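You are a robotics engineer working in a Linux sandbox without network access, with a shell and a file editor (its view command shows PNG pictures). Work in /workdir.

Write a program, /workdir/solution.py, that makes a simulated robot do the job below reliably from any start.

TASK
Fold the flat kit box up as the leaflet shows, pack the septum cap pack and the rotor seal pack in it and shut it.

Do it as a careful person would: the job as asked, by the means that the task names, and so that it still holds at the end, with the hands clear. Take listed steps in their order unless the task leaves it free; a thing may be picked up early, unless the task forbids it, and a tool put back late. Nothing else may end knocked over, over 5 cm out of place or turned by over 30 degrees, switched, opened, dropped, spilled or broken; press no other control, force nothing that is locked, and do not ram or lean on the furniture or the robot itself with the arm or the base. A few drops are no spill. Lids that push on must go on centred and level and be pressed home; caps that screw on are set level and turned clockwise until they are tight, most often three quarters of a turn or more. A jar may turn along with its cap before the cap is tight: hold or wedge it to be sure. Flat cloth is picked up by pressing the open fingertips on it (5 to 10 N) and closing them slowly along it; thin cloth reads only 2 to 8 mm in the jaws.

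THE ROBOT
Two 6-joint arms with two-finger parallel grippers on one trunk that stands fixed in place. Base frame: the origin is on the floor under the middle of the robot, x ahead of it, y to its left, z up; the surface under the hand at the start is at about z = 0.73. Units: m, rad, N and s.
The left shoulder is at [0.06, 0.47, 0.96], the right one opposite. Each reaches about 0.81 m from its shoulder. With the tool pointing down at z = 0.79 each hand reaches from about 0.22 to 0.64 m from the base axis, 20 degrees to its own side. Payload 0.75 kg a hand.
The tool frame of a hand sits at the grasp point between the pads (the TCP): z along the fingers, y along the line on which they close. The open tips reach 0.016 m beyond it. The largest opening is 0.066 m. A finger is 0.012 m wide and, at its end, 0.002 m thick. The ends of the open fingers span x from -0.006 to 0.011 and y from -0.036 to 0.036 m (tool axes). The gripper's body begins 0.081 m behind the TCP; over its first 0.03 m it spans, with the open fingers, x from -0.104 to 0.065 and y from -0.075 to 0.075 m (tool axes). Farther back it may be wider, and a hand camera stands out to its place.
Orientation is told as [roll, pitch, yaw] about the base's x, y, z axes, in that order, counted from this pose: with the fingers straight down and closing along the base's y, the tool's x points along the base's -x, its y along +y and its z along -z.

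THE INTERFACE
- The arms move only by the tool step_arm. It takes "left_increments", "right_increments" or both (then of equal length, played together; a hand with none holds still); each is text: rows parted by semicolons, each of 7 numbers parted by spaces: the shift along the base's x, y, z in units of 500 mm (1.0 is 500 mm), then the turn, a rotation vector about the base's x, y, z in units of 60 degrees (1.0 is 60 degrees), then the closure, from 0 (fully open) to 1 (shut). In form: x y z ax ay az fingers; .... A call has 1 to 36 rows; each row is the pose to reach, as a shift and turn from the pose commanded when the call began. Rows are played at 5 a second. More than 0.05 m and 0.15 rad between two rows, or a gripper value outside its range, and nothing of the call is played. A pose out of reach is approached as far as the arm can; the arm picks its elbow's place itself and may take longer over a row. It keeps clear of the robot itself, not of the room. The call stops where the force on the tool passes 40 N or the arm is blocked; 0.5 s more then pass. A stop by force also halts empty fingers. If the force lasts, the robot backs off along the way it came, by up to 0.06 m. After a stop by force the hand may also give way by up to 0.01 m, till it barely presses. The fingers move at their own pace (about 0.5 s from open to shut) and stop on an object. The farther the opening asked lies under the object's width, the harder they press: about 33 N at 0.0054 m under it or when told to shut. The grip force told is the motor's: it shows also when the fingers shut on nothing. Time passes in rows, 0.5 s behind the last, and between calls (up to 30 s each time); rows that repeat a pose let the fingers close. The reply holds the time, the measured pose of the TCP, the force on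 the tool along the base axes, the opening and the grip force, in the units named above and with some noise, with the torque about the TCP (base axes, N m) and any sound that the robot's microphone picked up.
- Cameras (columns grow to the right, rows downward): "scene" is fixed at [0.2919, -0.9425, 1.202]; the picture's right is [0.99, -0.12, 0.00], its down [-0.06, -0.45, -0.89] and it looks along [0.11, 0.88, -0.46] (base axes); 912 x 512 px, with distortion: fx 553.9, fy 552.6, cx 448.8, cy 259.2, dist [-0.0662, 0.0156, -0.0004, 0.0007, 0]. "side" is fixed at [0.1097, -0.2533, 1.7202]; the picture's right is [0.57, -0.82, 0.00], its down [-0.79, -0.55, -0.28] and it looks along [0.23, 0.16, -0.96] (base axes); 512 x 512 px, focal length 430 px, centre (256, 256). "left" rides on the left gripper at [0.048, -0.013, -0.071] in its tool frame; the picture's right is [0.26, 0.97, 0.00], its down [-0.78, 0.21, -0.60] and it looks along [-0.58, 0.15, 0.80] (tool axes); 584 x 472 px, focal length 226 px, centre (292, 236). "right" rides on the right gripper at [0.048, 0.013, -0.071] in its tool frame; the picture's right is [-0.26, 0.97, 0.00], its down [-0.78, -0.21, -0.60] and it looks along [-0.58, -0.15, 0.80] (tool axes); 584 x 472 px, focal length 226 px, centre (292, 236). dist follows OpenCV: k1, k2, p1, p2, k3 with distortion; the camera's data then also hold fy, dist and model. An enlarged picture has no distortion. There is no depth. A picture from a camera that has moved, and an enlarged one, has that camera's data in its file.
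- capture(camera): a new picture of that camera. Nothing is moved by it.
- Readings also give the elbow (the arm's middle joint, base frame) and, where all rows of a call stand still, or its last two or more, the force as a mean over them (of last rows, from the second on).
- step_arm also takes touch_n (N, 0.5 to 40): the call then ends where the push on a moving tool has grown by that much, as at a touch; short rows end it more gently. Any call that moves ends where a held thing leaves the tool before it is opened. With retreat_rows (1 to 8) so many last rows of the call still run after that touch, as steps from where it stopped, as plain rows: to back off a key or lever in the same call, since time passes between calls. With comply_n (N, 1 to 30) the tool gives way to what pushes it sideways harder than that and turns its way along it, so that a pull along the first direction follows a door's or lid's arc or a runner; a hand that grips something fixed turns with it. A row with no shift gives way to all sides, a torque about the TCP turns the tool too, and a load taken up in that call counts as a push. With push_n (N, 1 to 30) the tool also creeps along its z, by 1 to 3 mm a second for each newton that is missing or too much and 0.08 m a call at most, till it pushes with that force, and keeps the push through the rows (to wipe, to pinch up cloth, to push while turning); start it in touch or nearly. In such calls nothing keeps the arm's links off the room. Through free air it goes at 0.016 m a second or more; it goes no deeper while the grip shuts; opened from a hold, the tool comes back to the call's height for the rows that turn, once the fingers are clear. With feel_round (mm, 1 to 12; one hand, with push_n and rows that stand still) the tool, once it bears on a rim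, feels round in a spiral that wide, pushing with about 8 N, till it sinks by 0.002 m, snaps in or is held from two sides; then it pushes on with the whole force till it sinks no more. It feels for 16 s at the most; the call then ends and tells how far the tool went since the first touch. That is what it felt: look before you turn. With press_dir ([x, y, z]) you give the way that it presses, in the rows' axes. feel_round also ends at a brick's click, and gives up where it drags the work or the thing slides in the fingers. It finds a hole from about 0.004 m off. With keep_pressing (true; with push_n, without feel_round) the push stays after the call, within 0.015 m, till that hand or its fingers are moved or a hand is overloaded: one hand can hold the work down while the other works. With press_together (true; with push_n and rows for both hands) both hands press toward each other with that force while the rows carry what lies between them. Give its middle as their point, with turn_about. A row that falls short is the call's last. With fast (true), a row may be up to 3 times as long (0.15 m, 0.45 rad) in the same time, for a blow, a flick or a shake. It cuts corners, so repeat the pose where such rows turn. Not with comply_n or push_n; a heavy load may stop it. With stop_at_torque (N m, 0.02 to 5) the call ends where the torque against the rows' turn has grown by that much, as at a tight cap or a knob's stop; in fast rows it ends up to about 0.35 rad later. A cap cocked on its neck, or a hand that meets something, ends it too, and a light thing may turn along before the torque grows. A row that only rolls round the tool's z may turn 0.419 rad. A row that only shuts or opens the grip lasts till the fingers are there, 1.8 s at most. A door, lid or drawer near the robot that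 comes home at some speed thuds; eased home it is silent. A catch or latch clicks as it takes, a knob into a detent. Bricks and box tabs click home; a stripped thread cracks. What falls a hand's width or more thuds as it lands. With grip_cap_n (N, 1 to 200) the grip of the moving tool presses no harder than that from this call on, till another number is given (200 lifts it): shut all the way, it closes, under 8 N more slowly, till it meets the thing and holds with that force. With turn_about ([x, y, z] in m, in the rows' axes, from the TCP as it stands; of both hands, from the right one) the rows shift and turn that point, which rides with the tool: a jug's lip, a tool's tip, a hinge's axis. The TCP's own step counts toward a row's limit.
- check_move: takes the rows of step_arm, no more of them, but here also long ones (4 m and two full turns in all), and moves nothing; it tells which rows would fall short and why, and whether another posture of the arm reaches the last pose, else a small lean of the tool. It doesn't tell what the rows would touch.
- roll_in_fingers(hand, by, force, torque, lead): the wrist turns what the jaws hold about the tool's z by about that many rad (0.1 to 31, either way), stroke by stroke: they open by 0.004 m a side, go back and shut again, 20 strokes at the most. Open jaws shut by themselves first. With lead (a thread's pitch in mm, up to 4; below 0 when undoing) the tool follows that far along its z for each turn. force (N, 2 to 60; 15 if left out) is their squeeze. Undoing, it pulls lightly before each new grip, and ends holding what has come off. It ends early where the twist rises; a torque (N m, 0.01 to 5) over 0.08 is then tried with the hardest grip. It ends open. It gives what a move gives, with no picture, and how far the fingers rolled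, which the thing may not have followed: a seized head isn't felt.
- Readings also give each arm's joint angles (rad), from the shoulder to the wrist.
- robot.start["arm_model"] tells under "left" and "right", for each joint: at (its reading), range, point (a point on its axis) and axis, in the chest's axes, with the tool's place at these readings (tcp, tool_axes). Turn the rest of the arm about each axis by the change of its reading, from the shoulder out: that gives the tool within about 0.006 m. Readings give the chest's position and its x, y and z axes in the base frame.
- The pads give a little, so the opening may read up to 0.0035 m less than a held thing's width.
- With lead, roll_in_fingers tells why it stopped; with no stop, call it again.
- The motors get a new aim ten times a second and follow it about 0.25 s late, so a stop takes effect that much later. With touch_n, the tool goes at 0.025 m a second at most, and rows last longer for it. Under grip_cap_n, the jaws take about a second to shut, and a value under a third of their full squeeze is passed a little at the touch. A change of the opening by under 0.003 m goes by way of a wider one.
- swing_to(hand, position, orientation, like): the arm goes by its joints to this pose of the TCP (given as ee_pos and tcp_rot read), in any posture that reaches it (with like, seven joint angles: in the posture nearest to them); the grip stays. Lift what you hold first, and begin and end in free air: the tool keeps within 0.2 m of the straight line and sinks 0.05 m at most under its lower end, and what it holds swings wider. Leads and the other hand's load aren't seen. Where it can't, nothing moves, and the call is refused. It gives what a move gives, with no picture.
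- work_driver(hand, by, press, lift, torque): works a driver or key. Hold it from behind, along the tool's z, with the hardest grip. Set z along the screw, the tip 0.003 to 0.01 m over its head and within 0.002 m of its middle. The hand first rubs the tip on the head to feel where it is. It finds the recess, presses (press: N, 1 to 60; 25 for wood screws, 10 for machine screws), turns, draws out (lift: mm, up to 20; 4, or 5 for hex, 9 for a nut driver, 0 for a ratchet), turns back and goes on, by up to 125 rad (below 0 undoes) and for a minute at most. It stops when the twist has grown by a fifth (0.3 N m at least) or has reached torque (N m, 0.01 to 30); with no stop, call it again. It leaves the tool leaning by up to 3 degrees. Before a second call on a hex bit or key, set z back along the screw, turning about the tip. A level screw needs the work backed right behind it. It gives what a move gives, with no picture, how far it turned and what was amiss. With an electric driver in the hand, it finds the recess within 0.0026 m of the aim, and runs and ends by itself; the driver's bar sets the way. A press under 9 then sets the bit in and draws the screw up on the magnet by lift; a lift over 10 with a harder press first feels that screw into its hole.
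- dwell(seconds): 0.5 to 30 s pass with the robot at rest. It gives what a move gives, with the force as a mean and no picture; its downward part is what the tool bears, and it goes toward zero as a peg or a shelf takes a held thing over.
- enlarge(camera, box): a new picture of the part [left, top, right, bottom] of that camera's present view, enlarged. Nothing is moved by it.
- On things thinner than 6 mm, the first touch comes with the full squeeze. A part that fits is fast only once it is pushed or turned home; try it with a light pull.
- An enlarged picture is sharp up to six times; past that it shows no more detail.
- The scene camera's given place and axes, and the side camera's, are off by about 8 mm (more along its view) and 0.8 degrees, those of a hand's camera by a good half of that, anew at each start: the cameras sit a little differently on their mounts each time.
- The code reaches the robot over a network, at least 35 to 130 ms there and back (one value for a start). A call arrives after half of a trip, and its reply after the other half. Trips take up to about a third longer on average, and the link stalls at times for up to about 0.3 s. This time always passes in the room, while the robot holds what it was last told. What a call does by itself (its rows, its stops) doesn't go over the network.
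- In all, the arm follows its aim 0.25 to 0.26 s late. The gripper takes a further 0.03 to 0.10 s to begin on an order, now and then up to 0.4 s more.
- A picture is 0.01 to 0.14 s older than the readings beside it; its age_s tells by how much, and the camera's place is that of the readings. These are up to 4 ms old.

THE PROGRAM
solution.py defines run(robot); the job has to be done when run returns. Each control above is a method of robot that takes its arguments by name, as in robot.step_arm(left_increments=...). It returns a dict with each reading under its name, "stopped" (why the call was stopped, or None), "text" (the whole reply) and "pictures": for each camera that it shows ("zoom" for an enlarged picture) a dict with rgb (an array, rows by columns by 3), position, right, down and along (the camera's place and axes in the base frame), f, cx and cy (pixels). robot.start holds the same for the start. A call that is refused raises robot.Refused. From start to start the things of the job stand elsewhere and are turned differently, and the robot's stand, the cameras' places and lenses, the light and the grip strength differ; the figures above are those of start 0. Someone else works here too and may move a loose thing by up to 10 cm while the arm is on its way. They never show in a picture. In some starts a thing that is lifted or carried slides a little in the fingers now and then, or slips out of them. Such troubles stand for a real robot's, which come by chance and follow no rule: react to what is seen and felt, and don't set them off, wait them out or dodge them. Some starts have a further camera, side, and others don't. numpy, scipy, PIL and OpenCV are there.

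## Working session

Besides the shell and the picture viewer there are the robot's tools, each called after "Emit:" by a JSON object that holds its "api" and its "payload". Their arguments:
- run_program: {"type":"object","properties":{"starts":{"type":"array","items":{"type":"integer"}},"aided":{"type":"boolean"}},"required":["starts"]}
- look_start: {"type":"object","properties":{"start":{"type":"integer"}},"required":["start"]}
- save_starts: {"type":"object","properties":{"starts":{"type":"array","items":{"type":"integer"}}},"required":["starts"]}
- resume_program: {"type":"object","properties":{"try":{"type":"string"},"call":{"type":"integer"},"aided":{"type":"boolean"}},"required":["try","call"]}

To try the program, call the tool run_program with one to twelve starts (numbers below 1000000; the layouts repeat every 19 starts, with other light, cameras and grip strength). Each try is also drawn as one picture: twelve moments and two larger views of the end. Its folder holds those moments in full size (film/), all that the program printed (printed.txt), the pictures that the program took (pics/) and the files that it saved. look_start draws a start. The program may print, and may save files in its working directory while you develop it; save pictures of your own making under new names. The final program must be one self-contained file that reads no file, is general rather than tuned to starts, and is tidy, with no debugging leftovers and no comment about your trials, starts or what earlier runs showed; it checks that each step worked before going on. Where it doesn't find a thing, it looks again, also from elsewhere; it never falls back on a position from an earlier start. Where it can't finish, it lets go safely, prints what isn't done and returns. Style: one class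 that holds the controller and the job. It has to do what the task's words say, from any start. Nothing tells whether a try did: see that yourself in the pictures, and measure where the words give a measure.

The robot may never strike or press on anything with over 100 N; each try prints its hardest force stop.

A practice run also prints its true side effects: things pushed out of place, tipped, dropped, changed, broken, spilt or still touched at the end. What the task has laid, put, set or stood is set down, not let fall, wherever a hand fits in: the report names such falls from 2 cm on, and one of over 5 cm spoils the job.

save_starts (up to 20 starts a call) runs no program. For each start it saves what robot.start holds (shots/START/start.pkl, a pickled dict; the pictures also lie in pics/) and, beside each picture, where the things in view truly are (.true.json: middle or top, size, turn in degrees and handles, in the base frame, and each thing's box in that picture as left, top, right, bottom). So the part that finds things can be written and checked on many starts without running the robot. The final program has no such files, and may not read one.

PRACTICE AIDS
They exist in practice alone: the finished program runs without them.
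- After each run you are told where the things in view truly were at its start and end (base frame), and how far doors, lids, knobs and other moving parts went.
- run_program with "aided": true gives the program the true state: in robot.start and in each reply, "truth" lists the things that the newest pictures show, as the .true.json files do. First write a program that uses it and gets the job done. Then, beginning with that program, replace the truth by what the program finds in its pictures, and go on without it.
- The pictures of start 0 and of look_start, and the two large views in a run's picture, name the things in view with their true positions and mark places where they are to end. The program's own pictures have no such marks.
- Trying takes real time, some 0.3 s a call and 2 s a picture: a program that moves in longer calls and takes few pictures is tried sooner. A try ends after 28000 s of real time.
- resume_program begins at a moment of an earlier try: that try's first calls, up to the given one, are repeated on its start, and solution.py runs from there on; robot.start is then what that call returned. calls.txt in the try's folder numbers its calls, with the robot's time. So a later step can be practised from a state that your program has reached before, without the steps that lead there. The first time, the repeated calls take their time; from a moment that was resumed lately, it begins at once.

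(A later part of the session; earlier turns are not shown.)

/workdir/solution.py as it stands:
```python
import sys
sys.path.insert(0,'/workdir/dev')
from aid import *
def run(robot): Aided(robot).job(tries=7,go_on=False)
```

```bash
cd /workdir; cat src/steps.py
```

```text
    # ------------------------------------------------------------------ moving things about

    def slide_box(self, goal, left_y, right_y, left_leans=(25, 32, 40, 46)):
        """Draws the box to the goal with both hands pressed on it."""
        goal = np.array(goal, float)
        if np.hypot(*(goal - self.box)[:2]) < 13 and abs(goal[2] - self.box[2]) < 4.5:
            return
        starts = {}
        for hand, y, leans in (("left", left_y, left_leans), ("right", right_y, (25, 15, 32, 5))):
            options = (
                [self.pad(hand, x, y * part, z, gap=20, lean=lean, frame=frame)
                 for frame in (self.box, goal) for z in (CARD, 90)]
                for part in (1, 0.7, 0.4) for x in (0, 30, -30, 55, -55) for lean in leans)
            starts[hand] = self.reachable(hand, options)[0]
        for hand, way in starts.items():
            self.travel(hand, dict(way, p=way["p"] + 3 * UP))
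            self.move(hand, dict(way, speed=30), dict(force=-11 * UP))
        frames = between([self.box * [1, 1, 6], goal * [1, 1, 6]], 12)[1:]
        self.drag({hand: [carried(self.aim[hand], self.box, frame / [1, 1, 6]) for frame in frames]
                   for hand in HANDS})
        self.box = goal
        self.look()

    def drag(self, paths):
        """Plays ways under pressure, pulls on until friction gives way, and lifts off."""
        self.play({hand: ways + [dict(rows=2)] for hand, ways in paths.items()})
        ends = {hand: self.aim[hand]["p"] for hand in paths}
        for _ in range(6):
            short = {hand: (ends[hand] - self.tip(hand)[0]) * [1, 1, 0] for hand in paths}
            pulls = {hand: [dict(p=self.aim[hand]["p"] + d * (1 + 4 / np.linalg.norm(d)), speed=60)]
                     for hand, d in short.items() if np.linalg.norm(d) > 5}
            if not pulls:
                break
            self.play(pulls)
        eased = {hand: self.aim[hand]["p"] + self.miss(hand) * [1, 1, 0] for hand in paths}
        self.play({hand: [dict(p=p, rows=2), dict(force=np.zeros(6)), dict(p=p + 70 * UP)]
                   for hand, p in eased.items()})

    def grasps(self, name):
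        """Ways in which the left hand can take a pack across its width, leaning ones first."""
        for lean in (15, 22, 5):
            for half_turn in (0, 180):
                R = yawed(self.packs[name][2] + half_turn) @ about_y(-np.radians(lean)) @ TOOL_DOWN
                way = dict(p=np.r_[self.packs[name][:2], 6], R=R, gap=OPEN)
                if all(self.reaches("left", dict(way, p=way["p"] + z * UP)) for z in (0, 70)):
                    yield way

    def draw_nearer(self, name):
        """Draws a pack toward the left shoulder with the fingertips pressed on its top."""
        x, y, _ = self.packs[name]
        away = np.array([x, y]) - SHOULDER["left"][:2]
        frame = np.array([x, y, np.degrees(np.arctan2(away[1], away[0])) + 90])
        at = self.leaning("left", partial(self.pad, "left", gap=20, frame=frame),
                          [(0, 0, 20), (0, 0, 70)], (15, 25, 33, 40, 47))
        top, distance = PACKS[name][2], np.linalg.norm(away) - 545
        self.travel("left", at(0, 0, top + 3), 70)
        self.move("left", at(0, 0, top, speed=30), at(0, 0, top, push=7))
        self.drag({"left": [at(0, max(distance, 30), top, push=7, speed=60)]})

    def carry(self, name, goals, floor, clearance):
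        """Picks a pack up and sets it down at the first of the goals that the hand reaches."""
        frame, width = self.packs[name], PACKS[name][1]
        lift = clearance * UP
        for goal, take in ((goal, take) for goal in goals for take in self.grasps(name)):
            put = carried(dict(take, p=take["p"] + floor * UP), frame, goal)
            if all(self.reaches("left", dict(put, p=put["p"] + up)) for up in (0, lift)):
                break
        else:
            return self.draw_nearer(name)
        self.travel("left", take, 70)
        self.move("left", dict(take, speed=40), dict(gap=0, rows=3), grip_cap_n=15)
        if abs(self.width("left") - width) > 6:
            self.move("left", dict(gap=OPEN, rows=2), dict(p=take["p"] + 60 * UP), grip_cap_n=200)
            return
        over = dict(put, p=put["p"] + (clearance - floor) * UP, gap=0)
        if self.move("left", *self.route("left", over, over["p"][2])):
            self.trim("left")
            self.move("left", dict(rows=1), dict(p=put["p"] + 8 * UP, speed=60),
                      dict(p=put["p"] - UP, speed=25), dict(rows=1))
        self.move("left", dict(gap=width + 9, rows=3),
                  dict(p=np.r_[self.aim["left"]["p"][:2], 80], speed=100), grip_cap_n=200)

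    def out_of_the_way(self, name, frame, margin=0):
        length, width, _ = np.array(PACKS[name]) / 2 + margin
        corners = placed(frame, [(x, y, 0) for x in (length, -length) for y in (width, -width)])
        return all(y > np.interp(x, (375, 385, 430, 440, 500, 510), (190, 155, 155, 128, 128, 70))
                   for x, y, _ in corners)

    def put_aside(self, name):
        other = next(frame for key, frame in self.packs.items() if key != name)
        spots = [np.array([x, y, yaw], float) for x in range(470, 600, 10)
                 for y in range(110, 190, 10) for yaw in (0, -35, 90, 180, 145, -90)]
        spots = [spot for spot in spots if self.out_of_the_way(name, spot, 4)
                 and np.hypot(*(spot - other)[:2]) > 100]
        spots.sort(key=lambda spot: np.hypot(*(spot[:2] - SHOULDER["left"][:2])))
        self.carry(name, spots, 0, 32)

    # ------------------------------------------------------------------ folding

    def across(self, hand, panel, u, z, gap, roll, **options):
        """A pad pose u beyond the panel's hinge, with the jaws closing across that hinge."""
        _, hinge, outward, _ = PANELS[panel]
        azimuth = np.degrees(np.arctan2(outward[1], outward[0]))
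        return self.pad(hand, *(np.array(hinge) + np.array(outward) * u), z, azimuth, gap,
                        roll=roll, **options)

    def crease(self, hand, panel, attempt):
        """Gives a flat panel its first bend. The inner finger presses on the card behind the
        hinge, the outer one squeezes the panel's edge, and the hand rolls over the inner one."""
        width, press = WIDTH[panel], 18
        gap = min(OPEN, width + 22)
        inner = width + 4 - gap
        at = self.leaning(hand, partial(self.across, hand, panel, finger=-1),
                          [(inner, CARD, gap, -4), (inner, CARD, gap - 12, 38)], range(0, 35, 5))
        skim = self.skim.get(panel, -2.3)           # the outer finger just touches the table
        self.travel(hand, at(inner, CARD + 1, gap, skim))
        self.move(hand, at(inner, CARD, gap, skim, speed=30),
                  at(inner, CARD, gap, skim, push=press))
        self.move(hand, at(inner, CARD, gap - 4, skim, order=0, push=press), dict(rows=3),
                  grip_cap_n=8)
        behind = self.width(hand) - width
        if behind > -2:
            out = at(1, 0, 0, 0)["p"] - at(0, 0, 0, 0)["p"]
            inner = (self.tip(hand)[0] - at(0, 0, 0, 0)["p"]) @ out - self.width(hand) / 2 - 1
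            ways = []
            for angle in (2, 5, 9, 13, 18, 23, 28, 34, 40, 46, 46):
                u, z = free_edge(width, angle) + [behind, -CARD]
                roll = np.degrees(np.arctan2(z, u))
                ways.append(at(inner, CARD + 1.5 * sin(roll), np.hypot(u, z), roll, order=0,
                               push=press))
            self.move(hand, *ways)
        self.skim[panel] = skim + (0.6 if behind < 3 else -0.5)
        p = self.aim[hand]["p"]
        self.move(hand, dict(p=p + 3 * UP, gap=self.width(hand), force=np.zeros(6), rows=3),
                  dict(p=p + 8 * UP, gap=OPEN), dict(p=p + 30 * UP), grip_cap_n=200)

    def turn_over(self, hand, panel, start, top, roll=-5, leans=(14, 8, 20, 26, 0)):
        """The outer finger carries a creased panel's edge up, then pushes its face over."""
        width = WIDTH[panel]
        radius = width - 14
        u, z = free_edge(width, start)
        bite = min(z, 14)                           # how far the fingertip is below the edge
        angles = np.linspace(90, top, 2 + int(top - 90) // 9)
        arc = [(*free_edge(radius, a), np.interp(a, (80, 135), (OPEN, 32))) for a in angles]
        at = self.leaning(hand, partial(self.across, hand, panel, roll=roll, finger=1),
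                          [(u + 5, 0, OPEN), (u + 5, 70, OPEN)] + arc, leans)
        self.travel(hand, at(u + 5, z - bite + 3, OPEN))
        bias, table = self.bias[hand], 0
        if bite < 14:
            self.move(hand, at(u + 5, 0, OPEN, push=3, speed=20), dict(rows=1))
            table = self.miss(hand)[2] + 0.5
        ways = [at(u + 4, z - bite + table, OPEN),
                at(u - 1, z - bite + table, OPEN, pull=-4, rows=4)]
        for angle in range(int(start) + 4, 58, 4):
            u, z = free_edge(width, angle)
            ways.append(at(u - 1, z - bite + table, OPEN, push=-1,
                           pull=-np.interp(angle, (20, 55), (4, 2))))
        for key, angle in zip(arc, angles):
            spring = 0.75 * angle / radius
            ways.append(at(*key, pull=-spring * sin(angle), push=-spring * cos(angle), speed=60))
        self.move(hand, *ways, dict(rows=1))
        self.insist(hand)
        self.bias[hand] = bias
        clear = np.interp(top, (92, 135), (width, 22))
        self.move(hand, *[at(*key, speed=100) for key in arc[-2::-1]],
                  at(clear, radius, OPEN, speed=100), at(clear, 70, OPEN))

    def fold_side(self, panel, attempt):
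        self.focus = -20
        self.slide_box((355, -70, 0) if panel == "far side" else (402, -70, -5), 140, -170)
        if self.fold[panel] < 5:
            self.stand_aside("left")
            return self.crease("right", panel, attempt)
        self.hold("left", -18 * PANELS[panel][2][0], 55)
        self.turn_over("right", panel, self.fold[panel], 138)

    def fold_ear(self, panel, attempt):
        """Pinches an ear from above and twists it in about its hinge."""
        sx, sy = np.sign(PANELS[panel][1])
        hand, radius = ("left", 34) if sy > 0 else ("right", 30)
        self.focus = sy * 60
        self.slide_box((338, -40, 0), 110, -130)
        self.hold("right" if sy > 0 else "left", 0, -100 * sy)

        def at(angle, gap=0, out=0, z=30):
            heading = self.box[2] + sy * 90 + sx * sy * angle + (180 if sx > 0 else 0)
            spot = (sx * (81.5 + out - radius * sin(angle)), sy * (68.2 + radius * cos(angle)), z)
            return dict(p=placed(self.box, spot), R=yawed(heading) @ TOOL_DOWN, gap=gap)

        start, out = max(self.fold[panel], 0), 38 * cos(self.fold[PANELS[panel][0]])
        gap = 50 if start < 75 else 30
        self.travel(hand, at(start, gap, out))
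        self.move(hand, at(start, gap, out), dict(at(start, 0, out), rows=2),
                  dict(at(start), rows=2))
        if self.width(hand) > 0.3:
            end = 152 + 3 * attempt
            self.move(hand, *[at(angle) for angle in np.linspace(start, end, 22)], dict(rows=2))
            self.move(hand, *[at(angle) for angle in np.linspace(end, 88, 10)])
        self.move(hand, dict(gap=30, rows=2), dict(p=self.aim[hand]["p"] + 55 * UP, speed=100))

    def fold_front(self, attempt):
        """Scoops the front wall up by the inner wall, then backs it with one finger while the
        other rolls the inner wall over the ears and squeezes its tabs home."""
        self.focus = 110
        self.slide_box((338, -40, 0), 110, -130)
        self.hold("right", 0, -100)
        raised, bent = self.fold["front wall"], self.fold["wall top"] + self.fold["inner wall"]
        if raised + bent < 5:
            return self.crease("left", "inner wall", attempt)
        if raised + bent < 22:
            return self.turn_over("left", "inner wall", raised + bent, 92, leans=(0, 10, 20))

        def at(y, z, roll, gap, lean):
            return self.pad("left", 0, y, z, -90, gap, 1, roll, lean)

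        def on_inner_wall(front, bend, radius):
            legs = ((48.2, front), (6.5, front + bend / 2), (radius, front + bend),
                    (CARD / 2, front + bend - 90))
            return [71.6, CARD / 2] + sum(np.array([cos(a), sin(a)]) * size for size, a in legs)

        def under_edge(front, bend):
            if front + bend >= 80:
                return on_inner_wall(front, bend, 31.7) + [1.2, -0.9]
            edge = on_inner_wall(front, bend, 46.7)
            bite = min(edge[1] - 6, 15)
            return edge + [1.5 - 0.15 * bite, -bite]

        def astride(bend, radius, z, lean):
            spot = on_inner_wall(91, bend, radius)
            dy, dz = spot - [72.5, z]
            return (*spot, np.degrees(np.arctan2(dz, -dy)), np.hypot(dy, dz), lean)

        keys = [(*under_edge(raised, bent) + [14, 0], 25, 0, 0)]
        for front, bend in np.linspace((raised, bent), (80, max(bent, 65)), 7):
            keys.append((*under_edge(front, bend), np.interp(front, (0, 60), (25, 40)),
                         np.interp(front, (25, 70), (0, 60)), 0))
        keys.append(astride(80, 32, 28, 0))
        self.travel("left", at(*keys[0]))
        bias = self.bias["left"]
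        self.move("left", *[at(*key) for key in between(keys, 8)], dict(rows=1))
        self.insist("left")
        for key in (astride(110, 29, 27, 0), astride(140, 27, 24, 8), astride(165, 26, 22, 15),
                    (65.5, 22, 0, 4, 15)):
            keys = [keys[-1], key]
            self.move("left", *[at(*key) for key in between(keys, 5)[1:]], dict(rows=2))
            self.insist("left")
        self.bias["left"] = bias
        self.move("left", at(53, 22, 0, 30, 15), dict(rows=2), at(53, 90, 0, 30, 15))

    def fold_on_lid(self, panel, attempt):
        """Lays a wing or the flap right over onto the lid, so that it springs back to upright."""
        self.focus = -200
        self.slide_box((392 if panel == "near wing" else 362, 40, 0), 0, -170, (15, 20, 10))
        if self.fold[panel] < 5:
            self.stand_aside("left")
            return self.crease("right", panel, attempt)
        self.hold("left", -25 * PANELS[panel][2][0], -143, (34,))
        self.turn_over("right", panel, self.fold[panel], 172,
                       *((-18, (0, 10)) if panel == "flap" else ()))

    def on_lid(self, back, lid, distance):
        """y and z of the point on the lid's outer face at this distance from its hinge."""
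        legs = ((47.8, back), (distance, back + lid), (CARD / 2, back + lid - 90))
        return [-71.7, CARD / 2] + sum(np.array([-cos(a), sin(a)]) * size for size, a in legs)

    def behind_lid(self, back, lid, distance, clear=0):
        """The way that lays the right fingertips on the lid's outer face, or clear of it."""
        way = self.pad("right", 0, 0, 0, gap=30, lean=np.interp(back + lid, (60, 120), (52, 42)))
        normal = yawed(self.box[2]) @ [0, -sin(back + lid), -cos(back + lid)]
        p = placed(self.box, [-30, *self.on_lid(back, lid, distance)])
        return dict(way, p=p + normal * (clear + 6 * abs(normal @ way["R"][:, 0])), speed=70)

    def brace(self, lean):
        """Presses the left fingertips on the front wall so that the box can't tip forward."""
        self.hold("left", 34, 62, (lean,), z=51, force=14, gap=30)

    def tip_lid_up(self, attempt):
        """Creases the lid's hinge by swinging the lid up on its near wing."""
        def at(angle, gap):
            y, z = self.on_lid(0, angle, 92) + 24 * np.array([sin(angle), cos(angle)])
            return self.pad("right", -76, y, z, gap=gap, lean=35 - angle)

        start, top = max(self.fold["lid"], 0), 68 + 2 * attempt
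        self.travel("right", at(start, 36))
        self.move("right", at(start, 36), dict(gap=0, rows=3))
        self.move("right", *[at(angle, 0) for angle in np.linspace(start, top, 14)], dict(rows=1))
        self.move("right", *[at(angle, 0) for angle in np.linspace(top, 30, 7)],
                  dict(gap=36, rows=2), dict(p=at(30, 0)["p"] + 60 * UP))

    def sweep_lid(self, ending):
        """Comes in behind the lid and pushes it over. The fingertips drag outward along it, so
        that the back wall stands before the wings come down on the ears."""
        back, lid = self.fold["back wall"], self.fold["lid"]
        path = [(30, 42, 120), (35, 42, 50), (60, 42, 58), (88, 50, 76)] + ending
        keys = between([(back, lid, np.interp(back + lid, (35, 75), (120, 45)))]
                       + [key for key in path if key[0] + key[1] > back + lid + 20], 6)
        near = self.behind_lid(*keys[0], clear=14)
        far = dict(near, p=near["p"] - 45 * yawed(self.box[2])[:, 1])
        self.travel("right", far, self.on_lid(back, lid, 133)[1] + 40)
        self.move("right", near, *[self.behind_lid(*key) for key in keys], dict(rows=1))

    def raise_back(self, attempt):
        self.focus = -200
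        if self.fold["back wall"] + self.fold["lid"] < 8:
            self.slide_box((380, 40, 0), 0, -170, (15, 20, 10))
        self.brace(42)
        if self.fold["back wall"] + self.fold["lid"] < 17:
            return self.tip_lid_up(attempt)
        self.sweep_lid([])
        self.move("right", *[self.behind_lid(*key, 76) for key in between([(88, 50), (42, 24)], 7)])
        self.move("right", dict(p=self.aim["right"]["p"] - 80 * yawed(self.box[2])[:, 1]))

    def pack(self, name):
        self.focus = 0
        x, y, _ = placed(self.box, [PACK_PLACE[name], 0, 0])
        self.carry(name, [np.array([x, y, self.box[2] + yaw]) for yaw in (-90, 90)], CARD, 62)

    def shut(self, attempt):
        """Sweeps the lid over until its flap is in, frees the front wall and presses it home."""
        self.focus = 0
        self.brace(21)                              # the fingers' fronts guide the flap in
        bias = self.bias["right"]
        self.sweep_lid([(89, 70, 80), (89, 82, 82)])
        self.insist("right")
        self.holding.pop("left")
        away = self.aim["left"]["p"] + yawed(self.box[2]) @ [0, 30, 18]
        self.move("left", dict(force=np.zeros(6)), dict(p=away, speed=60), dict(p=away + 50 * UP))
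        self.bias["right"] = bias
        self.move("right", dict(self.behind_lid(90, 90, 84), speed=15), dict(force=[0, 0, -10]),
                  dict(rows=3))
        self.move("right", dict(force=np.zeros(6), rows=3),
                  dict(self.behind_lid(90, 90, 84, clear=20), speed=25),
                  self.behind_lid(90, 90, 40, clear=70))

    # ------------------------------------------------------------------ the job

    def packed(self, name):
        x, y, yaw = self.packs[name]
        x, y, _ = yawed(-self.box[2]) @ [x - self.box[0], y - self.box[1], 0]
        return abs(x - PACK_PLACE[name]) < 14 and abs(y) < 20

    def steps(self):
        """What has to be done, in order: its name, its check and one try at it."""
        fold = self.fold
        for name in PACKS:
            yield (f"move the {name} out of the way",
                   lambda: self.out_of_the_way(name, self.packs[name]),
                   lambda attempt: self.put_aside(name))
        for panel in ("far side", "near side"):
            yield f"fold the {panel} up", lambda: fold[panel] > 58, partial(self.fold_side, panel)
        for panel in ("far back ear", "near back ear", "far front ear", "near front ear"):
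            yield f"fold the {panel} in", lambda: fold[panel] > 62, partial(self.fold_ear, panel)
        yield ("roll the front wall over and lock it",
               lambda: fold["front wall"] > 82 and fold["wall top"] + fold["inner wall"] > 168,
               self.fold_front)
        for panel in ("far wing", "near wing", "flap"):
            yield f"fold the {panel} up", lambda: fold[panel] > 84, partial(self.fold_on_lid, panel)
        yield "raise the back wall", lambda: fold["back wall"] > 35, self.raise_back
        for name in PACKS:
            yield f"pack the {name}", lambda: self.packed(name), lambda attempt: self.pack(name)
        yield "shut the lid", lambda: fold["back wall"] + fold["lid"] > 174, self.shut

    def recover(self):
        """Opens the jaws, lifts both hands and has the robot put them at known poses."""
        for hand in HANDS:
            self.settle(hand, self.width(hand))
            self.bias[hand] = np.zeros(6)
            self.holding.pop(hand, None)
            gap = min(OPEN, self.width(hand) + 15)
            for rise in (0, 0.08, 0.08):
                self.reading = self.robot.step_arm(grip_cap_n=200, **{
                    f"{hand}_increments": ";".join(f"0 0 {rise * part} 0 0 0 {1 - gap / OPEN}"
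                                                   for part in (0.5, 1, 1))})
            self.swing(hand, dict(p=np.array([330, SIDE[hand] * 300, 200.0]), R=TOOL_DOWN, gap=gap))

    def swing(self, hand, way):
        p, R = forward(hand, self.solve(hand, way))
        self.reading = self.robot.swing_to(
            hand=hand, position=list((p - R @ TIP + TABLE) / 1000),
            orientation=list(Rotation.from_matrix(R @ TOOL_DOWN).as_euler("xyz")))
        self.sent[hand], self.aim[hand] = (p - R @ TIP, R), dict(way, force=np.zeros(6))

    def work_at(self, done, action, tries=8):
        for attempt in range(tries):
            if done():
                break
            try:
                action(attempt)
            except RuntimeError:
                self.recover()
            self.look()
        return done()
```

```bash
cd /workdir; cat dev/aid.py; cat dev/exp.py
```

```text
# development harness: the job class with truth in place of vision, plus logs and recorded pictures
import numpy as np,pickle,cv2,traceback,os,sys
sys.path.insert(0,'/workdir/dev')
np.set_printoptions(precision=1,suppress=True,linewidth=200)
SRC=os.environ.get('SRC') or ('src' if os.path.isdir('src') else '/workdir/src')
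def load(parts=('head','arms','steps')):
    g={}; exec(compile('\n'.join(open(f'{SRC}/{p}.py').read() for p in parts),'core','exec'),g); return g
globals().update({k:v for k,v in load().items() if k[:2]!='__'})
import box as OB, lib as OL
TN={n:n.replace('far','left').replace('near','right').replace('wing','lid wing').replace('flap','lid flap') for n in PANELS if n!='floor'}
OLD={n:k for n,t in TN.items() for k,v in OB.TRUE.items() if v==t}
PIV=dict(front=(0,71.6),top=(0,119.8),inner=(0,126.3),back=(0,-71.7),lid=(0,-119.5),side=(81.5,0),bear=(106.2,-68.2),fear=(106.2,68.2),wing=(76.8,-186.4),flap=(0,-252.4))
SHORT={n:''.join(w[0] for w in n.split()) for n in PANELS}; SHORT.update({'flap':'flap','lid':'lid','front wall':'front','back wall':'back','wall top':'top','inner wall':'in'})
def truth_pose(N):
    A={OLD[n]:N[t]['now'] for n,t in TN.items() if t in N}; F=OB.frames(A); a=[]; b=[]
    for k,v in OB.TRUE.items():
        ch=[]; p=OB.PAN[k][0]
        while p!='base': ch.append(p); p=OB.PAN[p][0]
        if v in N and all(c in A for c in ch):
            p=PIV[k.strip('+-')]; a.append(complex(*(F[k]@[p[0]*(-1 if k[-1]=='-' else 1),p[1],1.5,1])[:2])); b.append(complex(*N[v]['pivot'][:2])*1000)
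    t=N['flat kit box']; a=np.array(a+[0]); b=np.array(b+[complex(*t['centre'][:2])*1000])
    r=np.sum((b-b.mean())*np.conj(a-a.mean()))+1e4*np.exp(1j*np.radians(t['yaw']-180)); r/=abs(r); o=b.mean()-r*a.mean()
    return np.array([o.real,o.imag,np.degrees(np.angle(r))])
class Spy:
    def __init__(s,rb,job): s._rb=rb; s._job=job; s.start=rb.start; s.Refused=rb.Refused
    def __getattr__(s,k):
        f=getattr(s._rb,k)
        def g(**kw): r=f(**kw); s._job.heard(k,kw,r); return r
        return g
class Aided(KitBoxJob):
    local=False; record=True; variant={}
    def __init__(s,robot,logf=None):
        s.T={}; s.n=0; s.shown={}; s.logf=logf or open('log.txt','a'); s.tracef=open('trace.txt','w'); s.looks=[]; s.raw=robot; s.tag=''; s.t=0; s.fresh={}
        s.local=type(robot).__name__=='Sim' and not robot.cams; s.note(robot.start)
        super().__init__(Spy(robot,s))
    def log(s,*a): print(*a,file=s.logf,flush=True); print('#',*a,file=s.tracef,flush=True)
    def note(s,r):
        for t in r.get('truth') or []: s.T[t['name'].replace('flat kit box ','')]=s.fresh[t['name'].replace('flat kit box ','')]=t
    def angles(s): return {n:s.T[t]['now'] for n,t in TN.items() if t in s.T}
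    def changed(s,key):
        P=s.shown.setdefault(key,{}); C={k:v for k,v in s.angles().items() if abs(v-P.get(k,0))>1.5}; P.update(C); return ' '.join(f'{SHORT[k]}={v:.0f}' for k,v in C.items())
    def heard(s,k,kw,r):
        s.n+=1; s.note(r); s.t=r.get('time_s',s.t)
        tx=' | '.join(l for l in r.get('text','').split('\n') if l and not l.startswith(('time_s','left_','right_','chest','left joints','right joints','stops so far')))
        if tx and k not in('capture','enlarge'): s.log('   TEXT',s.n,tx[:150])
    def play(s,paths,**o):
        who=[f.name for f in traceback.extract_stack() if f.filename=='core' and f.name not in('move','play','work_at','<lambda>')][-2:]
        try: return super().play(paths,**o)
        finally:
            R=yawed(s.box[2]); t=s.T.get('flat kit box'); L=f"{s.n} {'/'.join(who)}"
            for h in paths: L+=f" {h[0]} at{(R.T@(s.aim[h]['p']-[*s.box[:2],0])).round().astype(int)} e{(R.T@s.miss(h)).round().astype(int)} dR{np.degrees(R.T@rotation_vector(s.tip(h)[1]@s.aim[h]['R'].T)).round(1)} F{np.linalg.norm(s.reading[h+'_contact_force']):.0f} w{s.width(h):.1f}/{s.aim[h]['gap']:.1f} g{s.grip(h):.0f}"
            if t: L+=f" box{(R.T@(np.array(t['centre'])*1000-[*s.box[:2],732])).round().astype(int)}"+(f" tilt{t['tilt']}" if t['tilt'] else '')
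            print(L.replace('[ ','[').replace('  ',' '),s.changed('trace'),file=s.tracef,flush=True)
            if s.local and who and s.raw.want(who): s.raw.snap(f'{s.n} {who[-1]}',(placed(s.box,s.raw.centre)+TABLE)/1000,**s.raw.view)
    def zoom(s,cam,pic,P):
        u=OL.proj(pic,(P+TABLE)/1000); d=((P+TABLE)/1000-pic['position'])@pic['along']; u=u[d>.04]; H,W=pic['rgb'].shape[:2]
        a=np.clip(u.min(0),0,[W-20,H-20]); b=np.clip(u.max(0),a+20,[W,H]); return s.robot.enlarge(camera=cam,box=[*map(float,a),*map(float,b)])['pictures']['zoom']
    def keep(s,pics,tag):
        for p in pics.values(): p['rgb']=cv2.imencode('.png',p['rgb'])[1]
        s.looks.append(dict(tag=tag,n=s.n,pics=pics,reading={k:v for k,v in s.reading.items() if k not in('pictures','truth')},errors=dict(s.errors),box=s.box.copy(),fold=dict(s.fold),packs=dict(s.packs),T=dict(s.fresh),holding=dict(s.holding)))
        pickle.dump(s.looks,open('looks.pkl','wb'))
    def truth(s):
        s.box=truth_pose(s.fresh if 'flat kit box' in s.fresh else s.T); s.fold.update(s.angles())
        for n in PACKS:
            if n in s.T: s.packs[n]=np.array([*np.array(s.T[n]['centre'][:2])*1000,s.T[n]['yaw']])
    def position(s):
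        ways={}
        for h in HANDS:
            if h in s.holding: continue
            y=max(s.focus,60) if h=='left' else min(s.focus,-20) if s.fold['back wall']<8 else -200
            if len(s.holding): y=max(y,90) if h=='left' else min(y,-40)
            ways[h]=s.route(h,s.hover(h,y),90)
        if ways: s.play(ways)
    def look(s):
        s.position(); pics={}; s.fresh={}
        if s.local: s.robot.capture(camera='scene')
        else:
            if 'side' in s.raw.start.get('pictures',{}): s.robot.capture(camera='side')
            if s.record:
                for h in HANDS: pics[h]=dict(s.robot.capture(camera=h)['pictures'][h])
                pics['scene']=dict(s.zoom('scene',s.raw.start['pictures']['scene'],placed(s.box,[(x,y,z) for x in(-150,170) for y in(-310,230) for z in(0,60)]+[(0,-150,190)])))
            else: s.robot.capture(camera='scene')
        s.truth(); s.log(f'{s.n} t={s.t:.0f} {s.tag}:',s.changed('look'),s.box.round())
        if pics: s.keep(pics,s.tag)
    def survey(s):
        s.truth()
        for h in HANDS: s.swing(h,dict(p=np.array([330,SIDE[h]*300,220.]),R=TOOL_DOWN,gap=s.aim[h]['gap']))
        if not s.local: s.calibrate()
        s.tag='survey'; s.look()
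    def calibrate(s):
        import ctl as OC
        pose=np.r_[s.box[:2]/1000,np.radians(s.box[2])]; SC=np.r_[[1]*6,[1000]*3,[1]*3,[1000]*3,1,1]
        for h in('right','left'):
            sg=SIDE[h]; y0=-70 if h=='right' else 110; obs=[]; th=np.zeros(17)
            for x,y,z,tl,az,ro in [(0,0,150,10,50,0),(-30,0,110,15,0,60),(40,20,90,25,60,120),(20,-50,80,25,130,70),(-40,-10,70,20,90,-20),(60,-20,70,30,80,-60),(-60,0,60,10,20,30),(30,0,60,30,20,80)]:
                w=dict(p=placed(s.box,[x,y0-sg*y,z]),R=OC.aim(tl,-sg*az,-sg*ro),gap=OPEN); d=(SHOULDER[h]-w['p'])*[1,1,0]; d*=10/np.linalg.norm(d)
                for i in range(30):
                    if s.reaches(h,w): break
                    w['p']=w['p']+(d if np.hypot(*(w['p']-SHOULDER[h])[:2])>480 else [8,0,4])
                else: continue
                s.move(h,*s.route(h,w,55)); s.fresh={}; pic=s.robot.capture(camera=h)['pictures'][h]; p,R=s.tcp(h); d=dict(h=h,q=s.joints(h),p=(p+TABLE)/1000,R=R,c=pic['position'])
                x0=OC.campred(d,th); x,A,I=OB.fitcam(OB.moved(pic,x0),pose,*((.004,.02) if len(obs)>3 else (.012,.07)))
                d['x']=np.r_[x0[:3]+x[:3],OL.vr(OL.rv(x[3:])@OL.rv(x0[3:]))]; d['L']=np.linalg.cholesky(np.linalg.inv(np.linalg.inv(A)+np.diag([.0005**2]*3+[.002**2]*3))).T
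                obs.append(d); qd=s.solve(h,s.aim[h])
                th=least_squares(lambda th:np.concatenate([d['L']@(OC.campred(d,th)-d['x']) for d in obs]+[th/OC.SIGC]),th,x_scale=OC.SIGC,loss='soft_l1',f_scale=2).x
                s.errors[h]=th*SC; s.aim[h]['p'],s.aim[h]['R']=forward(h,qd,s.errors[h]); s.keep({h:dict(pic)},'calib')
            s.move(h,*s.route(h,dict(p=np.array([330,sg*300,220.]),R=TOOL_DOWN,gap=OPEN),90)); s.log(h,len(obs),(th*1000).round().astype(int))
    def recover(s):
        s.log('   FAIL',traceback.format_exc().strip().split('\n')[-1][:100],[f.name for f in traceback.extract_tb(sys.exc_info()[2])][1:]); super().recover()
    def job(s,first='',last=None,tries=8,go_on=False):
        s.survey(); on=not first
        for name,done,act in s.steps():
            on=on or first in name
            if on:
                s.tag=name
                if not s.work_at(done,act,tries if 'shut' not in name else 2):
                    s.log('NOT DONE',name)
                    if not go_on: return
            if last and last in name: return
        s.log('ALL DONE')
from aid import *
import glob
class Exp(Aided):
    record=False
    def begin(s,run='048'):
        s.truth(); s.st=os.getcwd().split('start')[-1]
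        s.errors=pickle.load(open(glob.glob(f'/workdir/runs/{run}_start{s.st}/looks.pkl')[0],'rb'))[-1]['errors']
        for h in HANDS: s.settle(h,OPEN); s.swing(h,dict(p=np.array([330,SIDE[h]*300,220.]),R=TOOL_DOWN,gap=OPEN))
    def look(s):
        s.fresh={}; s.robot.capture(camera='scene')
        if 'side' in s.raw.start['pictures']: s.robot.capture(camera='side')
        s.truth()
    def ang(s,p): return s.angles().get(p,np.nan)
```

```bash
cd /workdir; sed -i 's/go_on=False/go_on=True/; s/tries=7/tries=6/' solution.py; cat solution.py
```

```text
import sys
sys.path.insert(0,'/workdir/dev')
from aid import *
def run(robot): Aided(robot).job(tries=6,go_on=True)
```

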